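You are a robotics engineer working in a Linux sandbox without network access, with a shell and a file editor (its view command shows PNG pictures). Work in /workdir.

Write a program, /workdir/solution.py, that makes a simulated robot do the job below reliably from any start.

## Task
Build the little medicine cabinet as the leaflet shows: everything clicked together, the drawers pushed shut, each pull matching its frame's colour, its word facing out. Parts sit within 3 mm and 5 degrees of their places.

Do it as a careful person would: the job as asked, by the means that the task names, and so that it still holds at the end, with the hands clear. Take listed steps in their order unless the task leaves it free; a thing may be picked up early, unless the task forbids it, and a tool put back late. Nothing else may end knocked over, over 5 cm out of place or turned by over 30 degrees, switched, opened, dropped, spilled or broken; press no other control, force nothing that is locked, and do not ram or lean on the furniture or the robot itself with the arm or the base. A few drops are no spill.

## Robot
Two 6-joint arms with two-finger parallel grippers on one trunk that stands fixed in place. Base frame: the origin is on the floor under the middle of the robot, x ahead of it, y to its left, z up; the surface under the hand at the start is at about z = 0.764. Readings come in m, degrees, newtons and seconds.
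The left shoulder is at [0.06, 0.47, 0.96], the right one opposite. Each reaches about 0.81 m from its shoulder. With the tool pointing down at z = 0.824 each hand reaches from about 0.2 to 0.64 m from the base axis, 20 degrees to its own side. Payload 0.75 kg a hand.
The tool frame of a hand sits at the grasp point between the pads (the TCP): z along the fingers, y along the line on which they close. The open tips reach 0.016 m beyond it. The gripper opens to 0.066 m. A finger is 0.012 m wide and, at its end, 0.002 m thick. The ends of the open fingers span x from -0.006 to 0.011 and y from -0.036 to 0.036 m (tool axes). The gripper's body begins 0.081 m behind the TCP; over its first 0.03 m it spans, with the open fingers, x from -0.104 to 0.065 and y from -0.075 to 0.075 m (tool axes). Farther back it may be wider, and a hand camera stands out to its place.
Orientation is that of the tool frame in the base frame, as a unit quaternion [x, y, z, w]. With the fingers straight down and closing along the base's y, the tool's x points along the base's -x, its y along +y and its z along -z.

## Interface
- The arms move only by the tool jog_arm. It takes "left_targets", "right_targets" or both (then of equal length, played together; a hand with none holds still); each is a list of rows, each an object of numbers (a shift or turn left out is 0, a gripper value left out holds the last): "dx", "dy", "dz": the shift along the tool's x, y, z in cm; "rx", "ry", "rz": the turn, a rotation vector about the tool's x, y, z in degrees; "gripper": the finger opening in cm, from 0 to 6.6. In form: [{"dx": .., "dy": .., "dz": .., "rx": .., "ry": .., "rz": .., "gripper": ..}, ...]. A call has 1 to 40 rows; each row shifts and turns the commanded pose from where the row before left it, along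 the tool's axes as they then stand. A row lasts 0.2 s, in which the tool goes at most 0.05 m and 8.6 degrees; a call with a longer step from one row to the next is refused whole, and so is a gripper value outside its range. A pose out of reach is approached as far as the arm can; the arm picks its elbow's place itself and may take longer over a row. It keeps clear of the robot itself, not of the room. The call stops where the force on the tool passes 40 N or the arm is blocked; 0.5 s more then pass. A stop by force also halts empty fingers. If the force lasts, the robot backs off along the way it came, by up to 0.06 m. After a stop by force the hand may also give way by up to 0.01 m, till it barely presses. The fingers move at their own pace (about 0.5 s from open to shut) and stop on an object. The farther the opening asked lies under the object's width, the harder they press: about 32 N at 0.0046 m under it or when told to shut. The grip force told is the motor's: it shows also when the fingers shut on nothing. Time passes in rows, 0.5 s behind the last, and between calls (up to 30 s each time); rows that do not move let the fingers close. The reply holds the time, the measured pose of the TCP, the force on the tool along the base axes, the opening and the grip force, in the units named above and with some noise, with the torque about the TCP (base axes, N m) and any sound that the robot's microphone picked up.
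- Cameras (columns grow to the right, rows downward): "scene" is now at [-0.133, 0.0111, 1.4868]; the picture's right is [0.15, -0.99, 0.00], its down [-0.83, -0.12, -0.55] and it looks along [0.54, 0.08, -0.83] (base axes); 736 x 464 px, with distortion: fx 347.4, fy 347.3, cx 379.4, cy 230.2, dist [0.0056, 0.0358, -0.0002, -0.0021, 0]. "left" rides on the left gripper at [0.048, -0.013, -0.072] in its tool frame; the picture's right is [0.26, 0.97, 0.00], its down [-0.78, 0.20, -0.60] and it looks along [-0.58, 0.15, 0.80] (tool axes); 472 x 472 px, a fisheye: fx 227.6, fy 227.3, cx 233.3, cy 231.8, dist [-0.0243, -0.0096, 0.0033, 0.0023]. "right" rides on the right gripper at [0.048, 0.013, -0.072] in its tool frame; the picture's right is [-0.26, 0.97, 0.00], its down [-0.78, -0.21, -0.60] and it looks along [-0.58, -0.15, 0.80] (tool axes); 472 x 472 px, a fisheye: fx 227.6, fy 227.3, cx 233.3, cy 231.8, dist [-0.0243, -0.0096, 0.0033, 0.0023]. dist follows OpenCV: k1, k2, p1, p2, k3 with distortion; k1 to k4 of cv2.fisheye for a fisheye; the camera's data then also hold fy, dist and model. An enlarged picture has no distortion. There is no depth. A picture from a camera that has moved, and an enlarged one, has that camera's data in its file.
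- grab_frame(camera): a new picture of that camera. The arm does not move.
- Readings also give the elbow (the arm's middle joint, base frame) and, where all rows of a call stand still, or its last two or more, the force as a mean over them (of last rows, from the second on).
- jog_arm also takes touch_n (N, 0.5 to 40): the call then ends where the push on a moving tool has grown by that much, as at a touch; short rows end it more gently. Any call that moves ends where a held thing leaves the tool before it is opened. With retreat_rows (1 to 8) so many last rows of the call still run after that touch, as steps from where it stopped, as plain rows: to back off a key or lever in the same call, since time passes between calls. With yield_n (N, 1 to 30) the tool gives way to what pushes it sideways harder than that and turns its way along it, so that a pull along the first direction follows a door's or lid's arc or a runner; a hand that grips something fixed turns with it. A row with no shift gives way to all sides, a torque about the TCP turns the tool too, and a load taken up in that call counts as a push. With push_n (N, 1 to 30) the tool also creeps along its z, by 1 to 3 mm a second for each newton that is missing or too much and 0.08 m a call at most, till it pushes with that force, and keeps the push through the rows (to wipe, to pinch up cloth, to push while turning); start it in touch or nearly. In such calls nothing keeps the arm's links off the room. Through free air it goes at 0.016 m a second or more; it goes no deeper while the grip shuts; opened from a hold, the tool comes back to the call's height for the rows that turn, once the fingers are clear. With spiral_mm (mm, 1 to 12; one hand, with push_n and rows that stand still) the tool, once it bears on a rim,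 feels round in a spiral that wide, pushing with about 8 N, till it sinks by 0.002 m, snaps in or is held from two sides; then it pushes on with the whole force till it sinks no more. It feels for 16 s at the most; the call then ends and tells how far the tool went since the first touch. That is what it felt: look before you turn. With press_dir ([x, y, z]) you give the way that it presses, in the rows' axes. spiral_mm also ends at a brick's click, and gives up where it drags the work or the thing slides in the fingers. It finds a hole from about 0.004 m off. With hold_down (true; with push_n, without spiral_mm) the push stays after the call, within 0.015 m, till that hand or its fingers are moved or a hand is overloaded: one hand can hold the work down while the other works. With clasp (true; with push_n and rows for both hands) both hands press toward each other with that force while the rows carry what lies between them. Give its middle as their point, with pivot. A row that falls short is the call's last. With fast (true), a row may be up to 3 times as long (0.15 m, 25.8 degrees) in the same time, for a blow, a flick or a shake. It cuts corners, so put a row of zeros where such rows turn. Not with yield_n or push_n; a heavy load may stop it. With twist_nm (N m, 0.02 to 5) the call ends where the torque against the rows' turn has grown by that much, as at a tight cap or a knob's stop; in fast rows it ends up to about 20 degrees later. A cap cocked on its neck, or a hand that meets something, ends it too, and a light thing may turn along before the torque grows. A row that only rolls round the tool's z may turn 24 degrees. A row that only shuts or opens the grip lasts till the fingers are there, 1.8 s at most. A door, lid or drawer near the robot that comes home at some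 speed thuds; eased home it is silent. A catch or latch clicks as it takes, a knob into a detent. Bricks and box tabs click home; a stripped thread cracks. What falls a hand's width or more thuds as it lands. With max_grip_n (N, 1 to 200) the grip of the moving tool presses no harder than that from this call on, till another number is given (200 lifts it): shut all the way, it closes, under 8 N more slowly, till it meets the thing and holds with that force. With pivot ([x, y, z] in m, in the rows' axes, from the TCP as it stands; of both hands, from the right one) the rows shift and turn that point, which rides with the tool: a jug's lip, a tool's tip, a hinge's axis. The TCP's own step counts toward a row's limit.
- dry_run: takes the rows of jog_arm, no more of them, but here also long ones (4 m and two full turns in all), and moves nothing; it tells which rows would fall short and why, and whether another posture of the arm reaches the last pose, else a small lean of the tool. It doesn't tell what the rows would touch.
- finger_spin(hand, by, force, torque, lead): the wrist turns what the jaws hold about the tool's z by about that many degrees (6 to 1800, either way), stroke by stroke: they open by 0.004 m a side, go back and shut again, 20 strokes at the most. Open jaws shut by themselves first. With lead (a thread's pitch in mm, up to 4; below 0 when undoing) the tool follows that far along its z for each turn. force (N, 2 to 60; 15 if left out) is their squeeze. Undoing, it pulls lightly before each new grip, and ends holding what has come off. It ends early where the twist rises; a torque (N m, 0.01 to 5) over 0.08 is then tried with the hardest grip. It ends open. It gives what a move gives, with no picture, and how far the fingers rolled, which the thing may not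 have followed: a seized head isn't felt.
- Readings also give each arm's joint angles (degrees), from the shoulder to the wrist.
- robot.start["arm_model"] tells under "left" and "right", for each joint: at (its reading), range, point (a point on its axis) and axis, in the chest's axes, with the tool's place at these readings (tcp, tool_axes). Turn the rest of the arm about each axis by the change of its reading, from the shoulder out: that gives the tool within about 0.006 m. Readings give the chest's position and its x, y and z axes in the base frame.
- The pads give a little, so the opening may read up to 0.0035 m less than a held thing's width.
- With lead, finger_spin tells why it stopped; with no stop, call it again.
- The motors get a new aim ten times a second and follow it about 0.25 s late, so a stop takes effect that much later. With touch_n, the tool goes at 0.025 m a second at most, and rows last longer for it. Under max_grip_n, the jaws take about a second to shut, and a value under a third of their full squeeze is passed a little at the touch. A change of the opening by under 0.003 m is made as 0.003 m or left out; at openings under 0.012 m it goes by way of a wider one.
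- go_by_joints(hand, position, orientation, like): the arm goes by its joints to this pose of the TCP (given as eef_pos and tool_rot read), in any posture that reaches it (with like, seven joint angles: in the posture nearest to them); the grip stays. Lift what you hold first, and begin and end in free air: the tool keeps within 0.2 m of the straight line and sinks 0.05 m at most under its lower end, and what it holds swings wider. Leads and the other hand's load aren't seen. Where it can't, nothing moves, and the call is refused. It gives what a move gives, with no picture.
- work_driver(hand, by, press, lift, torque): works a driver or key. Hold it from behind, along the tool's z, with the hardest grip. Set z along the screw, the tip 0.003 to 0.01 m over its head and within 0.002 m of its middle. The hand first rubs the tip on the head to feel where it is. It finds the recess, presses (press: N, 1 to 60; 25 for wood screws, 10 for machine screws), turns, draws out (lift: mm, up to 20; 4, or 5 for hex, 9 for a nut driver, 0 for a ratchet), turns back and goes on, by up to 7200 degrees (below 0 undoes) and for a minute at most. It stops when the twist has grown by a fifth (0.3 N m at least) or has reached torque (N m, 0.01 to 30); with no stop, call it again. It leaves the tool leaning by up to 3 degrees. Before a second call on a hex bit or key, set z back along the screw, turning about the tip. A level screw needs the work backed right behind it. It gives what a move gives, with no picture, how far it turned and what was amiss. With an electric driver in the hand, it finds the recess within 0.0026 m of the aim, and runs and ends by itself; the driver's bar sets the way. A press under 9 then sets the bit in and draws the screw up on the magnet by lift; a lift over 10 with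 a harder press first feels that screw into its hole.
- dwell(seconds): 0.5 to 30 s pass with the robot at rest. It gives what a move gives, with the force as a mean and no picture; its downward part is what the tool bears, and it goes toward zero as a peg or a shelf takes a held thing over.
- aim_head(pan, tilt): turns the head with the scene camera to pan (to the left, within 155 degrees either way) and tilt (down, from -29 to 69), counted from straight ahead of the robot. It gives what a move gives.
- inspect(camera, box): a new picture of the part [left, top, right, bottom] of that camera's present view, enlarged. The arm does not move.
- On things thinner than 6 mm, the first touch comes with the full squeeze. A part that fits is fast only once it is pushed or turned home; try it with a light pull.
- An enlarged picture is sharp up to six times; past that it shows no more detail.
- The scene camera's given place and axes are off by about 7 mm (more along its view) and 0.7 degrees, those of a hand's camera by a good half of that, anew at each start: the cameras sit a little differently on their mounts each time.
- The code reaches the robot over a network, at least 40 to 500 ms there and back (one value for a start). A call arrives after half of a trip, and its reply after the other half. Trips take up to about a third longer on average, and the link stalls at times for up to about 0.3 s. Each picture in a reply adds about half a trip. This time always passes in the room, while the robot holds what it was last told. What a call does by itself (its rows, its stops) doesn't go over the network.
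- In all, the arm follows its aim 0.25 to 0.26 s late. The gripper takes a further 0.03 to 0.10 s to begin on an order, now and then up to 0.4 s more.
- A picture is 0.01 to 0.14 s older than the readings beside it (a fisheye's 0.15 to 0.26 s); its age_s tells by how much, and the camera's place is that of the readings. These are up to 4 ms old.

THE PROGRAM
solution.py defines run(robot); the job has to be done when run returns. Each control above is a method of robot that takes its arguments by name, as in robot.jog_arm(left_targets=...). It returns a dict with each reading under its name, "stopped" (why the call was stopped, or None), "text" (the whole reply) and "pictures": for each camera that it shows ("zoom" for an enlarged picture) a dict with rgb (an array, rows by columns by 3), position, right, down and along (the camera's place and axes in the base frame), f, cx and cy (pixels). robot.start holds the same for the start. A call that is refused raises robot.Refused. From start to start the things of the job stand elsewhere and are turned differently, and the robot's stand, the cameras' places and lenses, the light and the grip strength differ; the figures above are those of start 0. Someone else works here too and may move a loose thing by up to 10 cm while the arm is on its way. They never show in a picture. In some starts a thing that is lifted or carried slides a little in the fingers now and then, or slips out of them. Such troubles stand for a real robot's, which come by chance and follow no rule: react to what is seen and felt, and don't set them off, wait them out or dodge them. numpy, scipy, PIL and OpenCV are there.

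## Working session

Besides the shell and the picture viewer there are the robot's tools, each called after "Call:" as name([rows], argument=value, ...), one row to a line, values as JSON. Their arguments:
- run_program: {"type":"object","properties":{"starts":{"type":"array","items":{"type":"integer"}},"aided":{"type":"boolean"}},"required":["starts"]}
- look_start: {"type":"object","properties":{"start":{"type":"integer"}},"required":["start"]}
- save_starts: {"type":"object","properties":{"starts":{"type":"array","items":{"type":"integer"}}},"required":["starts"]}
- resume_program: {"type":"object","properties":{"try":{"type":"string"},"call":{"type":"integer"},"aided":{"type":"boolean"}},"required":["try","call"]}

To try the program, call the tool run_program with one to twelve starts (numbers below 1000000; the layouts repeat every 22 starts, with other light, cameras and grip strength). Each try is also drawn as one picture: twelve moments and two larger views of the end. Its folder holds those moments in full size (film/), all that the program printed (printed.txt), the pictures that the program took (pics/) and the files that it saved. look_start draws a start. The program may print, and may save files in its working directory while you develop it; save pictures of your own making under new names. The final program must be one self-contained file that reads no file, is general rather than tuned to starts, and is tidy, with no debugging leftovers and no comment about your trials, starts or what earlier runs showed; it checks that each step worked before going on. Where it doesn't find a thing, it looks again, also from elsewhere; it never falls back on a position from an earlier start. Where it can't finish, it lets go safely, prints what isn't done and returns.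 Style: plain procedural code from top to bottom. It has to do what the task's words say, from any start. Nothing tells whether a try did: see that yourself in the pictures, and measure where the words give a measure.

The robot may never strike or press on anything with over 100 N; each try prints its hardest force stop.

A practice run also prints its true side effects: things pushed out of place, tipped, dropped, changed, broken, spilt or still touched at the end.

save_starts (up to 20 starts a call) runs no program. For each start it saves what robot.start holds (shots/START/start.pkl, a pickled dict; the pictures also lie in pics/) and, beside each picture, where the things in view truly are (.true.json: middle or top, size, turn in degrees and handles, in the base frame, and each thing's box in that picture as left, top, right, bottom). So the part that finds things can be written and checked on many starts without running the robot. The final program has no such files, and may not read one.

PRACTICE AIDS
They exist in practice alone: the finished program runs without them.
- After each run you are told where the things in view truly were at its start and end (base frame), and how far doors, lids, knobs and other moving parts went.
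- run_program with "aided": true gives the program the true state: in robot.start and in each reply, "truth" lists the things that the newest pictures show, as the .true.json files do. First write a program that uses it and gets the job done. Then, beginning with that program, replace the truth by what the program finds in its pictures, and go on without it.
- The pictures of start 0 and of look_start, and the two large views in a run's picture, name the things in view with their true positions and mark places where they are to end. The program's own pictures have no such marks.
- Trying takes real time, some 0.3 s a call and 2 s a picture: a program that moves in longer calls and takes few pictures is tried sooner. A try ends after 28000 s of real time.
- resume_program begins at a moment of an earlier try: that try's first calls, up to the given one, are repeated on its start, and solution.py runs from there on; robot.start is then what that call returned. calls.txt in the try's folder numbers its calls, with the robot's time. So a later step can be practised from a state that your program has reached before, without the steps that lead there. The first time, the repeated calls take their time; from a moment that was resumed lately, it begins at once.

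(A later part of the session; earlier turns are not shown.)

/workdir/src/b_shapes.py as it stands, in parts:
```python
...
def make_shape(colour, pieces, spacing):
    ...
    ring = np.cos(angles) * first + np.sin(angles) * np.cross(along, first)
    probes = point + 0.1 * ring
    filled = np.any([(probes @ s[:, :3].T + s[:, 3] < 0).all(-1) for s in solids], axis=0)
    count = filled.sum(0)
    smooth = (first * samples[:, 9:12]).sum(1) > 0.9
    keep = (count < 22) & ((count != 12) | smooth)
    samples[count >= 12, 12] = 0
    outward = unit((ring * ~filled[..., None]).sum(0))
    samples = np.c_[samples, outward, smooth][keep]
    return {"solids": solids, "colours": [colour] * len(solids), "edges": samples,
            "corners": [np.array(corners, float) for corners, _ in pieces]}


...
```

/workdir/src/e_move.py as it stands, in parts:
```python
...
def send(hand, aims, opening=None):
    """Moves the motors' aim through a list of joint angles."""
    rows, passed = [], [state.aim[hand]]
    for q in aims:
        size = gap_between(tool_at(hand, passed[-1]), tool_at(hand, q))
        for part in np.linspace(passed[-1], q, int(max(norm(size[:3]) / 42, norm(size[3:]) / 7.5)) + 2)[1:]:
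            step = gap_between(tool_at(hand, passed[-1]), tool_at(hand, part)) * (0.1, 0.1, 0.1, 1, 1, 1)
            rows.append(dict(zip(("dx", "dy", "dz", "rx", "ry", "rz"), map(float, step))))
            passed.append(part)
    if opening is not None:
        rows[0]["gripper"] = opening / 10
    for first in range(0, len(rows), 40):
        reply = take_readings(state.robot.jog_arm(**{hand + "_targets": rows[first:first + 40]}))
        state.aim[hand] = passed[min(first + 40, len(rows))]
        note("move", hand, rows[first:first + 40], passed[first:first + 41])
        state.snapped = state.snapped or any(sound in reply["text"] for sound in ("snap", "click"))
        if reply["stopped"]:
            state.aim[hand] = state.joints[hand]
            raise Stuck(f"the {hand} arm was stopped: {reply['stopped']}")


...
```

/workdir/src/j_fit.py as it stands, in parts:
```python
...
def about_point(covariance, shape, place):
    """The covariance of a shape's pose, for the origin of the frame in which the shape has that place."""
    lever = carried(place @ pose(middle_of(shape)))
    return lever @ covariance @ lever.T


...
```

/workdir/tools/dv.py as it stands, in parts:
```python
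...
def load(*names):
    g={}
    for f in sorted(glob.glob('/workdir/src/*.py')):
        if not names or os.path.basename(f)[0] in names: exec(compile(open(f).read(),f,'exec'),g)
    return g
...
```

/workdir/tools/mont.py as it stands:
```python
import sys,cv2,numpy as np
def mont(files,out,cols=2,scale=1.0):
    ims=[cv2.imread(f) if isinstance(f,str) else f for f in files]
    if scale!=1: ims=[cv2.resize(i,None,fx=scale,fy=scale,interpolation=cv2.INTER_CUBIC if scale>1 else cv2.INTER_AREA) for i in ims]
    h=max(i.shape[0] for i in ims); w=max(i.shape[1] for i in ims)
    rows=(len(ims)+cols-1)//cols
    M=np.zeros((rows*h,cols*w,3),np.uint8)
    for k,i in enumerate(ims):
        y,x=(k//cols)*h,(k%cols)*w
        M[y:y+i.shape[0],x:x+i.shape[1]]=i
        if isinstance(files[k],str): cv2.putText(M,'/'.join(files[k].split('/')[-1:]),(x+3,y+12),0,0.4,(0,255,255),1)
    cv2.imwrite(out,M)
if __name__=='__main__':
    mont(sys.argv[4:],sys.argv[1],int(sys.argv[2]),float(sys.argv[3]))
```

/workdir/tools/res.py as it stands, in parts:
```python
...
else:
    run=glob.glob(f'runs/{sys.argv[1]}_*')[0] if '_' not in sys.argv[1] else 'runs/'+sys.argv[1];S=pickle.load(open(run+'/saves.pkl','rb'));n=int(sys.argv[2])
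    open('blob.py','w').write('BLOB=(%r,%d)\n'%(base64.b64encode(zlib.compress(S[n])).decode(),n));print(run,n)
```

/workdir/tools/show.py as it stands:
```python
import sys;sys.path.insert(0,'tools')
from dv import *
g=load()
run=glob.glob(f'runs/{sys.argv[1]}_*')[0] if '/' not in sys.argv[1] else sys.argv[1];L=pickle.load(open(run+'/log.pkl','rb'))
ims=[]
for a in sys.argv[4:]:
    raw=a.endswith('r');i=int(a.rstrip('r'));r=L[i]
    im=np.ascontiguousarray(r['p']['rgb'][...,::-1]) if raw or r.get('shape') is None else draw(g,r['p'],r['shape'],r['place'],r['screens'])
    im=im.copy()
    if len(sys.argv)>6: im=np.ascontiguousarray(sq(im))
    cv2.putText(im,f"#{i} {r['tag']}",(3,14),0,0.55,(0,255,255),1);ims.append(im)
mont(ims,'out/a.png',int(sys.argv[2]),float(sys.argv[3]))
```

View /workdir/out/a.png

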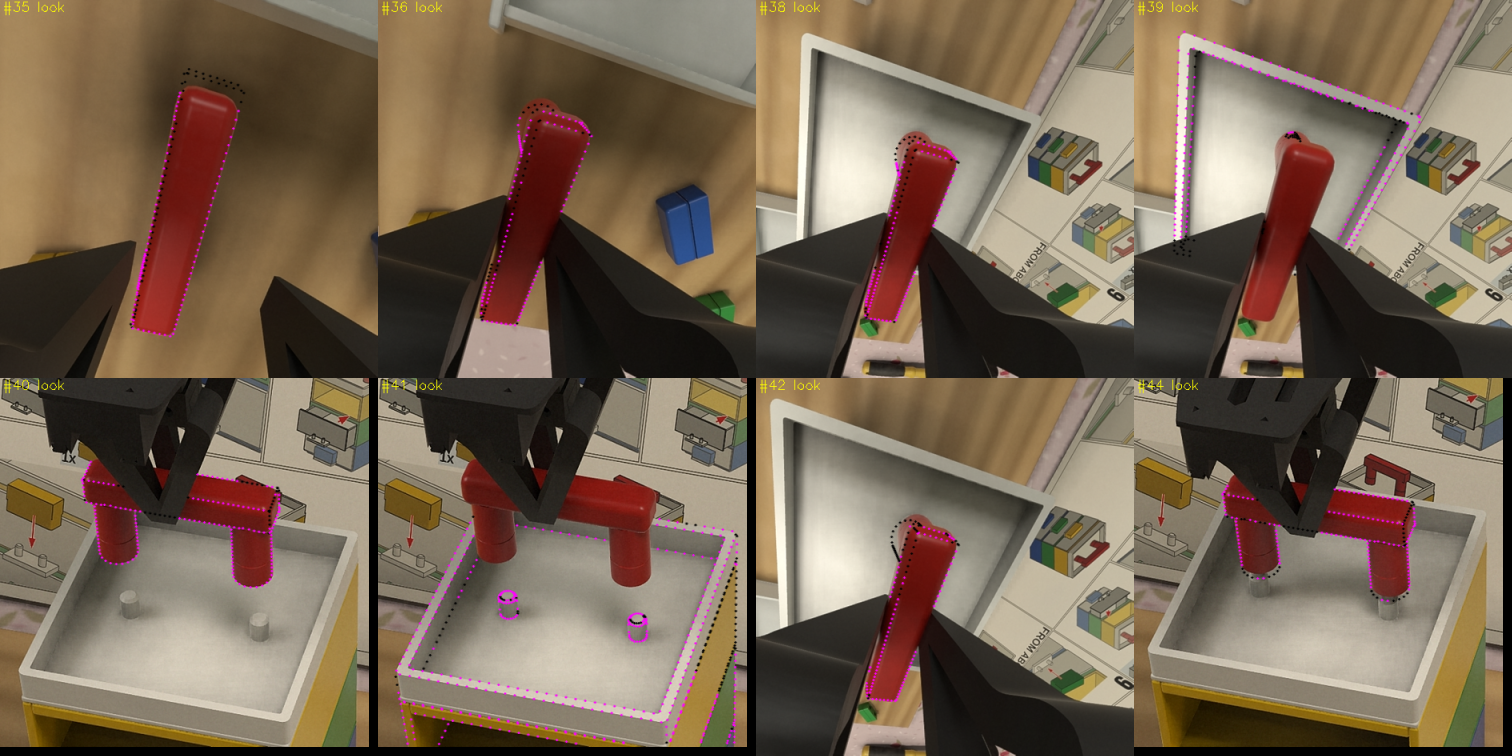

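```bash
cd /workdir && python3 tools/show.py 022 3 1.1 35r 29 33 30 35 36r; cat tools/dv.py; cat tools/refine.py | head -60
```

```text
import sys,glob,pickle,json,os
sys.path.insert(0,'/workdir/tools')
from mont import mont
if os.path.exists('/workdir/out/a.png'): os.remove('/workdir/out/a.png')
def load(*names):
    g={}
    for f in sorted(glob.glob('/workdir/src/*.py')):
        if not names or os.path.basename(f)[0] in names: exec(compile(open(f).read(),f,'exec'),g)
    return g
import numpy as np,cv2
def draw(g,p,sh,P,screens=(),im=None,z=1):
    if im is None:
        im=np.ascontiguousarray(p['rgb'][...,::-1]).copy()
        if z!=1: im=cv2.resize(im,None,fx=z,fy=z,interpolation=cv2.INTER_CUBIC)
    f=g['edge_evidence'](p,sh,P,screens,3)
    if f is None: return im
    for u,e in zip(f[3],f[1]):
        u=(u+0.5)*z-0.5
        cv2.circle(im,(int(round(u[0]*8)),int(round(u[1]*8))),7,(255,0,255) if e[2:5].max()>0.2 else (0,0,0),-1,cv2.LINE_AA,3)
    return im
def sq(im): return im if im.shape[1]<=im.shape[0] else im[:,(im.shape[1]-im.shape[0])//2:(im.shape[1]+im.shape[0])//2]
import sys;sys.path.insert(0,'tools')
from pfit import *
exec('def tpose'+open('dev.py').read().split('def tpose')[1].split('class Counter')[0])
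def drawer(p,_):
    pieces = [(block((p['fx'], 0), (-55, 55), (0, p['fh'])), 0.6),
      (block((p['lx'], p['fx']), (-p['lw'], p['lw']), (p['l0'], p['lh'])), 0.6),
      (block((0, p['bx']), (-p['wi'], p['wi']), (0, p['fl'])), 0),
      (block((p['bx'], p['bo']), (-p['wi'], p['wi']), (p['fl'], p['bh'])), 0)]
    pieces += [(block((0, p['tx']), (s * p['wi'], s * p['wo']), (0, p['wh'])) + block([110], [s * p['wi']], (0, p['wh'])), 0) for s in (-1, 1)]
    pieces += [(post(s * p['py'], [(p['pr'], p['lh']), (p['pr'], p['pc']), (p['pr2'], p['ph'])], p['px']), 0) for s in (-1, 1)]
    return make_shape("white", pieces, 3.1)
def top(p,_):
    pieces = [(block((-58, 58), (s * p['wy'], s * 56), (p['fl'], 16)), 0.6) for s in (-1, 1)]
    pieces += [(block((s * p['wx'], s * 58), (-p['wy'], p['wy']), (p['fl'], 16)), 0.6) for s in (-1, 1)]
    pieces += [(block((-58, 58), (-56, 56), (p['z0'], p['fl'])), 0.6)]
    pieces += [(post(s * p['py'], [(p['pr'], p['fl']), (p['pr'], p['pc']), (p['pr2'], p['ph'])]), 0) for s in (-1, 1)]
    return make_shape("white", pieces, 3.1)
def rbox(x,y,z,r):
    a=np.radians([0,30,60,90]);pts=[]
    for sx in(0,1):
        for sy in(0,1):
            for sz in(0,1):
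                c=np.array([x[sx],y[sy],z[sz]]);s=np.array([sx,sy,sz])*2-1
                pts+=[c-s*r+s*r*np.array([np.cos(u)*np.cos(v),np.sin(u)*np.cos(v),np.sin(v)]) for u in a for v in a]
    return pts
def handle(p,r):
    pieces = [(block((-p['bw'], p['bw']), (-38, 38), (p['bz'], 42)), r)]
    pieces += [(post(s * 28, [(p['r'], 0), (p['r'], p['lt'])]), 0) for s in (-1, 1)]
    return make_shape("red", pieces, 1.3)
def pull(p,r):
    return make_shape('yellow', [(block((-p['x'], p['x']), (-21, 21), (0, p['z'])), r)], 1.1)
def frame(p,r):
    pieces = [(block((-58, 58), (s * p['wy'], s * 56), (p['fl'], 0)), r) for s in (-1, 1)]
    pieces += [(block((p['bx'], 58), (-p['wy'], p['wy']), (p['fl'], 0)), r),
               (block((-58, p['fx']), (-p['wy'], p['wy']), (p['fz'], 0)), r),
               (block((-58, 58), (-56, 56), (p['z0'], p['fl'])), r)]
    return make_shape(COL, pieces, 3.1)
L7=pickle.load(open('runs/007_start0/log.pkl','rb'));L13=pickle.load(open('runs/013_start10/log.pkl','rb'))
L12=[r for n in(9,11) for r in pickle.load(open(f'runs/012_start{n}/log.pkl','rb'))]
W7={'blue':shift(445,220,829),'green':shift(505,370,828),'drawer':shift(296.5,370,773),'top':shift(505,70,778),'handle':shift(540,-70,773),'pull':shift(414,-82,781)@spin([0,0,6-90+180])@spin([0,-90,0])@shift(0,0,-10.5)}
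def gather(tag,sh):
    V=[(r['pictures']['zoom'],inv(camera_pose(r['pictures']['zoom']))@W7[tag]) for r in L7 if r['tag']==tag]
    V+=[(r['p'],inv(camera_pose(r['p']))@tpose(r['it'])) for r in L12 if (r['tag'].endswith(tag) or r['tag']==tag+' drawer frame') and(tag!='pull')]
    V+=[(r['p'],r['place']) for r in L13 if r.get('shape') and set(r['shape']['colours'])=={{'handle':'red','pull':'yellow'}.get(tag)}]
    out=[]
    for p,P in V:
        P=centre_by_colour(p,sh,P,25)[0];P,s,_=fit_shape(p,sh,P,(5,3));P,s,_=fit_shape(p,sh,P,(3,3));print('%.2f'%s,end=' ')
        if s>0.45: out.append((p,P))
    print();return out
FP=dict(wy=52,fl=-46.5,bx=54,fx=-54,fz=-5,z0=-50)
for tag,fn,par,args in[('blue',frame,FP,[0.5,1,1.5]),('green',frame,FP,[0.5,1,1.5]),('drawer',drawer,dict(fx=-3,fh=42,lx=-23,l0=0.01,lw=20,lh=3.6,bx=107,bo=109.7,wi=48.2,wo=51,fl=3,bh=34,wh=37,tx=106.3,py=11,px=-13.7,pr=2.7,pr2=2.0,pc=11.5,ph=12.7),[0]),
   ('top',top,dict(wx=53.7,wy=51.7,fl=2.6,z0=0.3,py=28,pr=3.8,pr2=3,pc=11,ph=12.3),[0]),('handle',handle,dict(bw=7.5,bz=29,r=8,lt=31),[1.5,2.5,3.5]),('pull',pull,dict(x=8,z=21),[0.5,1,1.5,2])]:
    if tag not in sys.argv: continue
    COL=tag;V=gather(tag,fn(par,args[len(args)//2]))
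    for a in args:
        q,P=pfit(fn,par,[(p,k,a) for k,(p,_) in enumerate(V)],[P for _,P in V],its=6,R0=8)
        if a==args[len(args)//2]: mont([sq(draw(g,V[k][0],fn(q,a),P[k])) for k in range(len(V))][-8:],f'out/{tag}.png',4,1)
```

View /workdir/out/a.png

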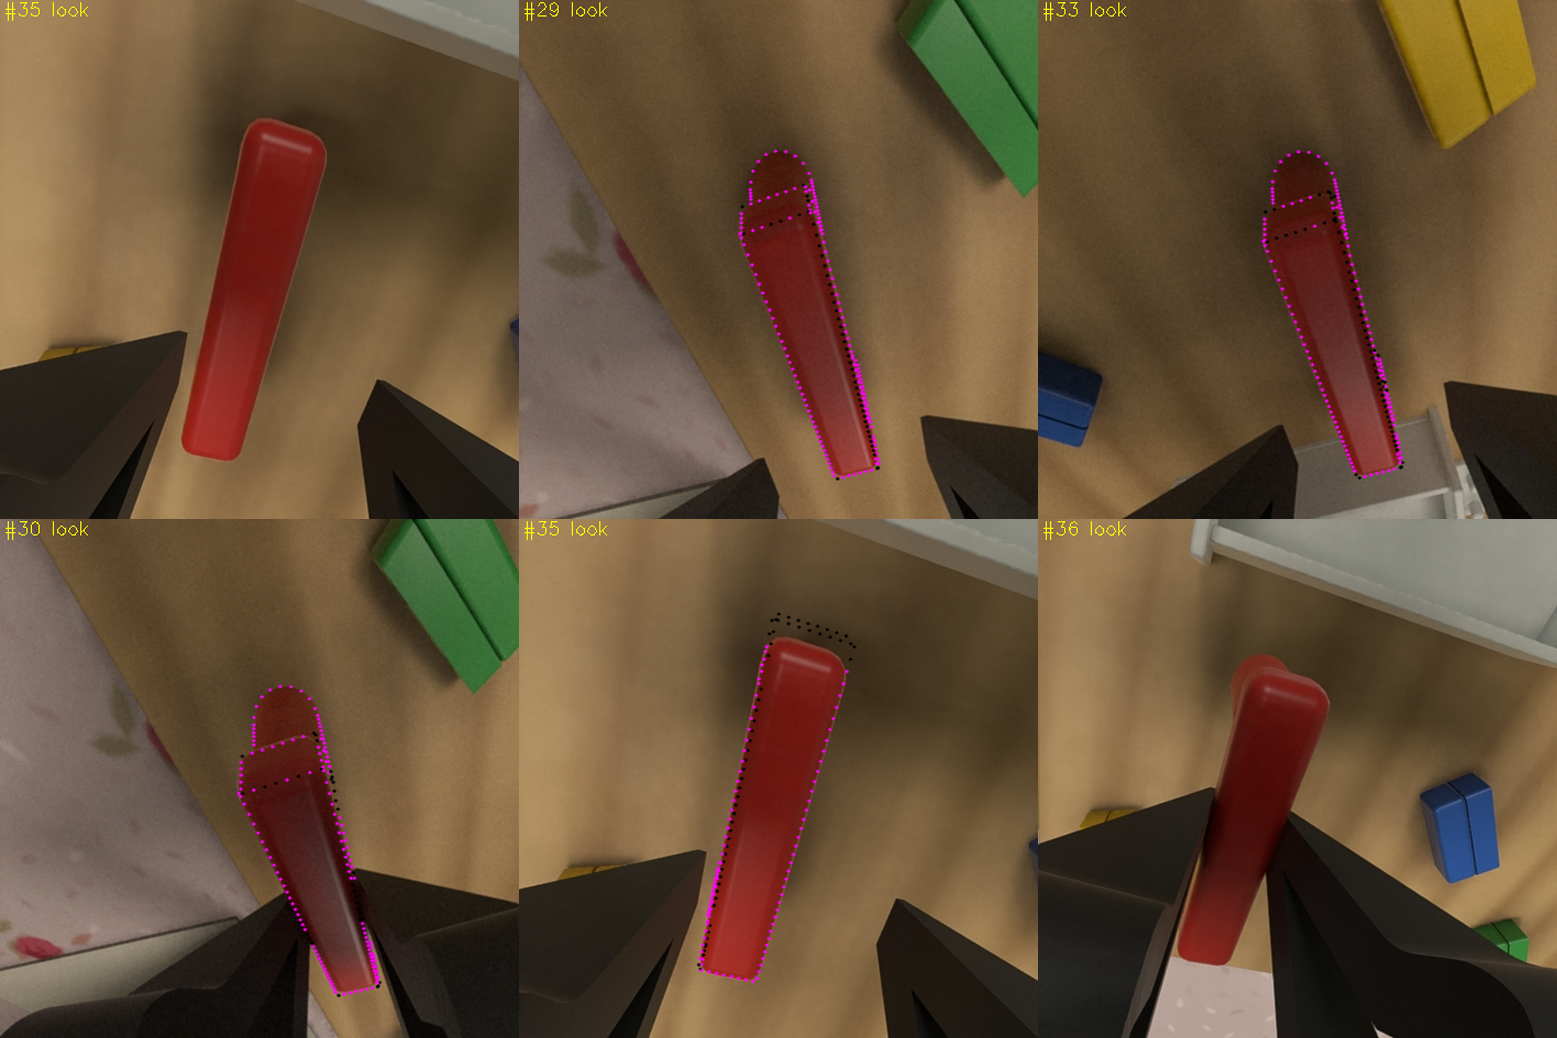

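```bash
cd /workdir && cat > tools/fit_test.py <<'EOF'
"fit_test.py RUN spread_mm spread_deg idx... : refit from perturbed starts; how many land on the best"
import sys,time;sys.path.insert(0,'tools')
from dv import *
g=load();np.set_printoptions(precision=1,suppress=True,linewidth=170)
L=pickle.load(open(glob.glob(f'runs/{sys.argv[1]}_*')[0]+'/log.pkl','rb'));s=(float(sys.argv[2]),float(sys.argv[3]))
rng=np.random.default_rng(1);tot=n=0;t0=time.time()
for i in map(int,sys.argv[4:]):
    r=L[i];p=dict(r['p']);M=g['pose'](g['middle_of'](r['shape']));out=[]
    for k in range(8):
        st=g['moved'](r['place']@M,rng.normal(size=6)*np.repeat(s,3)*0.6*(k>0))@g['inv'](M)
        P,sh,C=g['fit_shape'](p,r['shape'],st,s,r['screens'],(20,6));out.append((sh,g['gap_between'](r['place']@M,P@M),np.sqrt(np.diag(C))))
    b=max(out,key=lambda o:o[0]);good=sum(o[0]>b[0]-0.04 for o in out);tot+=good;n+=8
    print(i,r['cam'],'was %.2f'%r['share'],'best %.2f'%b[0],b[1],'sd',b[2],'good',good,'scatter',np.std([o[1] for o in out],0))
print(tot,n,'%.2f s per fit'%((time.time()-t0)/n))
EOF
python3 tools/fit_test.py 022 4 3 29 30 33 35 36 38 39 40 41 42 43 44 45
```

```text
29 right was 0.73 best 0.88 [-0.  -0.3  0.9 -0.2 -0.5 -0.1] sd [0.1 0.3 0.6 0.4 0.3 0.1] good 2 scatter [0.5 1.4 0.7 2.  1.3 0.3]
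30 right was 0.74 best 0.74 [ 0. -0.  0. -0. -0. -0.] sd [0.1 0.2 0.4 0.3 0.3 0.2] good 8 scatter [0. 0. 0. 0. 0. 0.]
33 right was 0.90 best 0.84 [ 0.2  0.4  0.  -2.  -0.3 -0.3] sd [0.1 0.3 0.5 0.4 0.3 0.1] good 4 scatter [0.7 2.4 3.  1.6 4.1 0.2]
35 left was 0.76 best 0.86 [ 0.  -2.1 -1.2  5.8  0.2  0.4] sd [0.5 0.4 0.6 0.8 1.5 0.2] good 1 scatter [0.2 1.  1.  2.3 0.4 0.2]
36 left was 0.72 best 0.78 [ 1.4  1.4  2.9  3.6 -8.1  0.5] sd [0.2 0.3 0.5 0.6 0.6 0.2] good 7 scatter [0.5 0.6 1.2 1.6 2.8 0.3]
38 left was 0.71 best 0.80 [-1.4  3.8  4.3  2.7 -1.4  0.6] sd [1.  0.4 0.6 0.7 3.  0.2] good 1 scatter [1.  1.3 2.  3.4 4.1 1.3]
39 left was 0.87 best 0.87 [-0.5  0.2  0.2  0.1  0.5  0. ] sd [1.2 0.7 0.6 0.5 1.1 0.1] good 8 scatter [0.1 0.  0.  0.  0.1 0. ]
40 scene was 0.85 best 0.85 [ 0.4  0.1 -0.3  0.5 -0.4  0.6] sd [1.7 0.5 1.7 0.3 0.5 0.4] good 8 scatter [0. 0. 0. 0. 0. 0.]
41 scene was 0.78 best 0.78 [-0.2 -0.1  0.2 -0.   0.   0. ] sd [0.7 0.2 0.6 0.1 0.1 0.1] good 8 scatter [0. 0. 0. 0. 0. 0.]
42 left was 0.61 best 0.67 [-0.9  0.6 -0.3 -3.1  3.4 -1.3] sd [0.4 0.3 0.6 0.9 1.1 0.4] good 7 scatter [0.2 0.9 0.5 0.6 0.1 0.2]
43 left was 0.83 best 0.83 [ 0.3  0.4 -0.2  0.3 -0.3 -0. ] sd [0.8 0.6 0.3 0.4 0.8 0.1] good 7 scatter [2.6 1.8 1.6 0.3 2.4 0. ]
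44 scene was 0.77 best 0.84 [ 3.1  1.  -1.5  2.3 -3.8  2.1] sd [1.9 0.6 2.  0.4 0.5 0.4] good 8 scatter [0. 0. 0. 0. 0. 0.]
45 scene was 0.80 best 0.80 [-0.2 -0.1  0.1 -0.   0.   0. ] sd [0.7 0.2 0.6 0.1 0.1 0.1] good 8 scatter [0. 0. 0. 0. 0. 0.]
77 104 0.11 s per fit
```

```bash
cd /workdir && python3 tools/show.py 022 2 1.1 41 27 21 11
```

```text
(no output)
```

View /workdir/out/a.png

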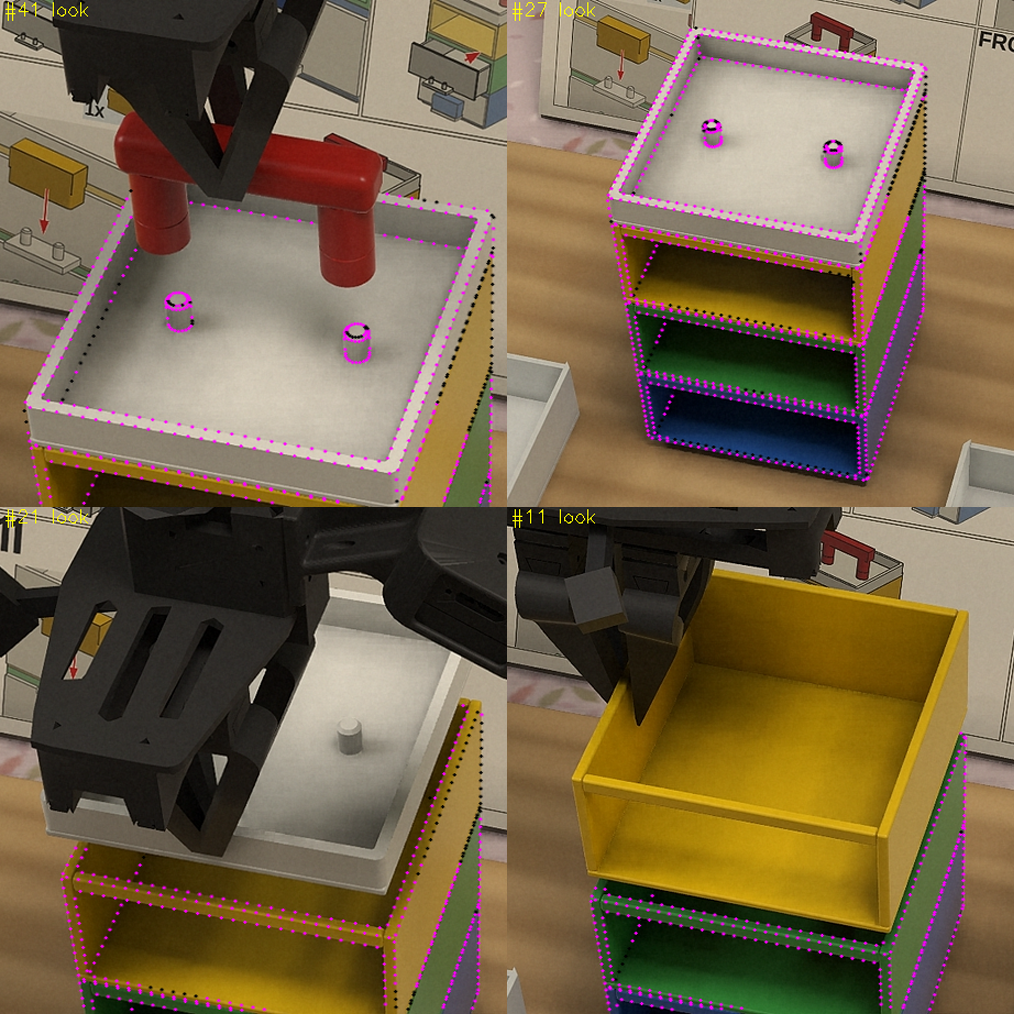

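```bash
cd /workdir && python3 tools/mont.py out/a.png 2 1 start0/pics/000_right.png start0/pics/000_left.png; python3 - <<'EOF'
import json,pickle
s=pickle.load(open('shots/0/start.pkl','rb'))
print([ (j['range']) for j in s['arm_model']['right']['joints']] if 'joints' in s['arm_model']['right'] else s['arm_model']['right'])
EOF
```

```text
{'at': [57.82, 47.47, 0.0, 28.4, 0.03, 105.21, 57.54], 'range': [[-175.0, 175.0], [-104.0, 70.0], [0.0, 0.0], [2.0, 178.0], [-175.0, 175.0], [-105.0, 126.0], [-175.0, 175.0]], 'point': [[0.06, -0.47, -0.048], [0.06, -0.47, 0.0], [0.06, -0.47, 0.0], [0.1992, -0.2488, 0.1589], [0.3025, -0.0847, 0.2078], [0.3541, -0.0026, 0.2322], [0.353, -0.0042, 0.1275]], 'axis': [[0.0, 0.0, 1.0], [-0.8464, 0.5326, 0.0], [0.0, 0.0, 0.0], [-0.8464, 0.5326, 0.0], [0.5165, 0.8208, 0.2442], [-0.8465, 0.5325, 0.0006], [-0.0105, -0.0156, -0.9998]], 'slides': [False, False, False, False, False, False, False], 'tcp': [0.3521, -0.0057, 0.0325], 'tool_axes': [[-0.9999, -0.0042, 0.0098], [-0.0043, 0.9999, -0.0155], [-0.0097, -0.0156, -0.9998]]}
```

View /workdir/out/a.png

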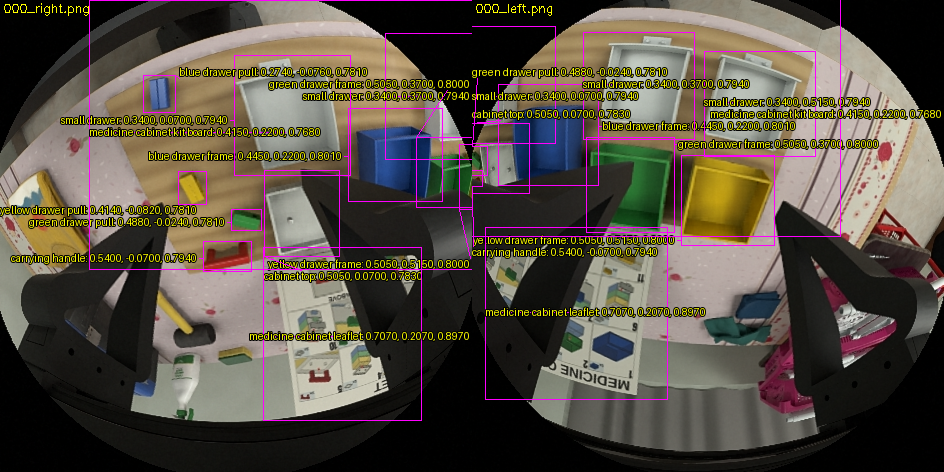

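```bash
cd /workdir && python3 - <<'EOF'
import re
s=open('src/b_shapes.py').read()
s=s.replace("samples = np.c_[samples, outward, smooth][keep]","samples = np.c_[samples, outward, smooth | (samples[:, 12] > 2)][keep]")
open('src/b_shapes.py','w').write(s)
s=open('tools/fit_test.py').read()
s=s.replace("r=L[i];","r=L[i]\n    if set(r['shape']['colours'])=={'red'}: r['shape']=g['handle_shape']()\n    ")
open('tools/fit_test.py','w').write(s)
EOF
python3 tools/fit_test.py 022 4 3 29 30 33 35 36 38 40 42 44
```

```text
29 right was 0.73 best 0.95 [ 0.1  0.4 -0.9  0.2  0.8  0.2] sd [0.1 0.3 0.6 0.5 0.3 0.2] good 8 scatter [0. 0. 0. 0. 0. 0.]
30 right was 0.74 best 0.86 [ 0.2  0.7 -1.3  0.2  1.2  0.2] sd [0.1 0.2 0.4 0.4 0.3 0.2] good 8 scatter [0. 0. 0. 0. 0. 0.]
33 right was 0.90 best 0.92 [ 0.3  0.3 -0.8  0.  -0.1 -0.1] sd [0.1 0.3 0.5 0.4 0.3 0.2] good 8 scatter [0.  0.  0.  0.1 0.  0. ]
35 left was 0.76 best 0.87 [ 0.1  0.2  0.4  0.3 -0.5  0. ] sd [0.1 0.4 0.8 1.8 0.5 0.2] good 8 scatter [0.  0.  0.1 0.5 0.  0. ]
36 left was 0.72 best 0.88 [-0.4  1.6  1.8  1.4 -0.8  0.4] sd [0.1 0.2 0.4 0.5 0.6 0.2] good 7 scatter [0.5 0.6 0.7 0.6 2.3 0.1]
38 left was 0.71 best 0.88 [ 1.3  1.7  3.5  3.9 -9.3  0.6] sd [0.2 0.4 0.6 0.9 0.8 0.2] good 1 scatter [0.8 0.3 0.4 0.6 2.8 0.2]
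40 scene was 0.85 best 0.94 [ 0.7  0.3 -0.6 -0.1 -0.5 -0. ] sd [1.8 0.6 1.7 0.4 0.7 0.5] good 8 scatter [0. 0. 0. 0. 0. 0.]
42 left was 0.61 best 0.79 [  1.6   1.8   3.4   3.9 -10.6   1.1] sd [0.2 0.3 0.6 0.8 0.9 0.3] good 3 scatter [0.9 0.8 1.5 2.3 5.  0.8]
44 scene was 0.77 best 0.97 [ 3.1  1.2 -1.5  1.6 -4.2  1.3] sd [1.9 0.7 2.  0.4 0.7 0.5] good 8 scatter [0. 0. 0. 0. 0. 0.]
59 72 0.08 s per fit
```

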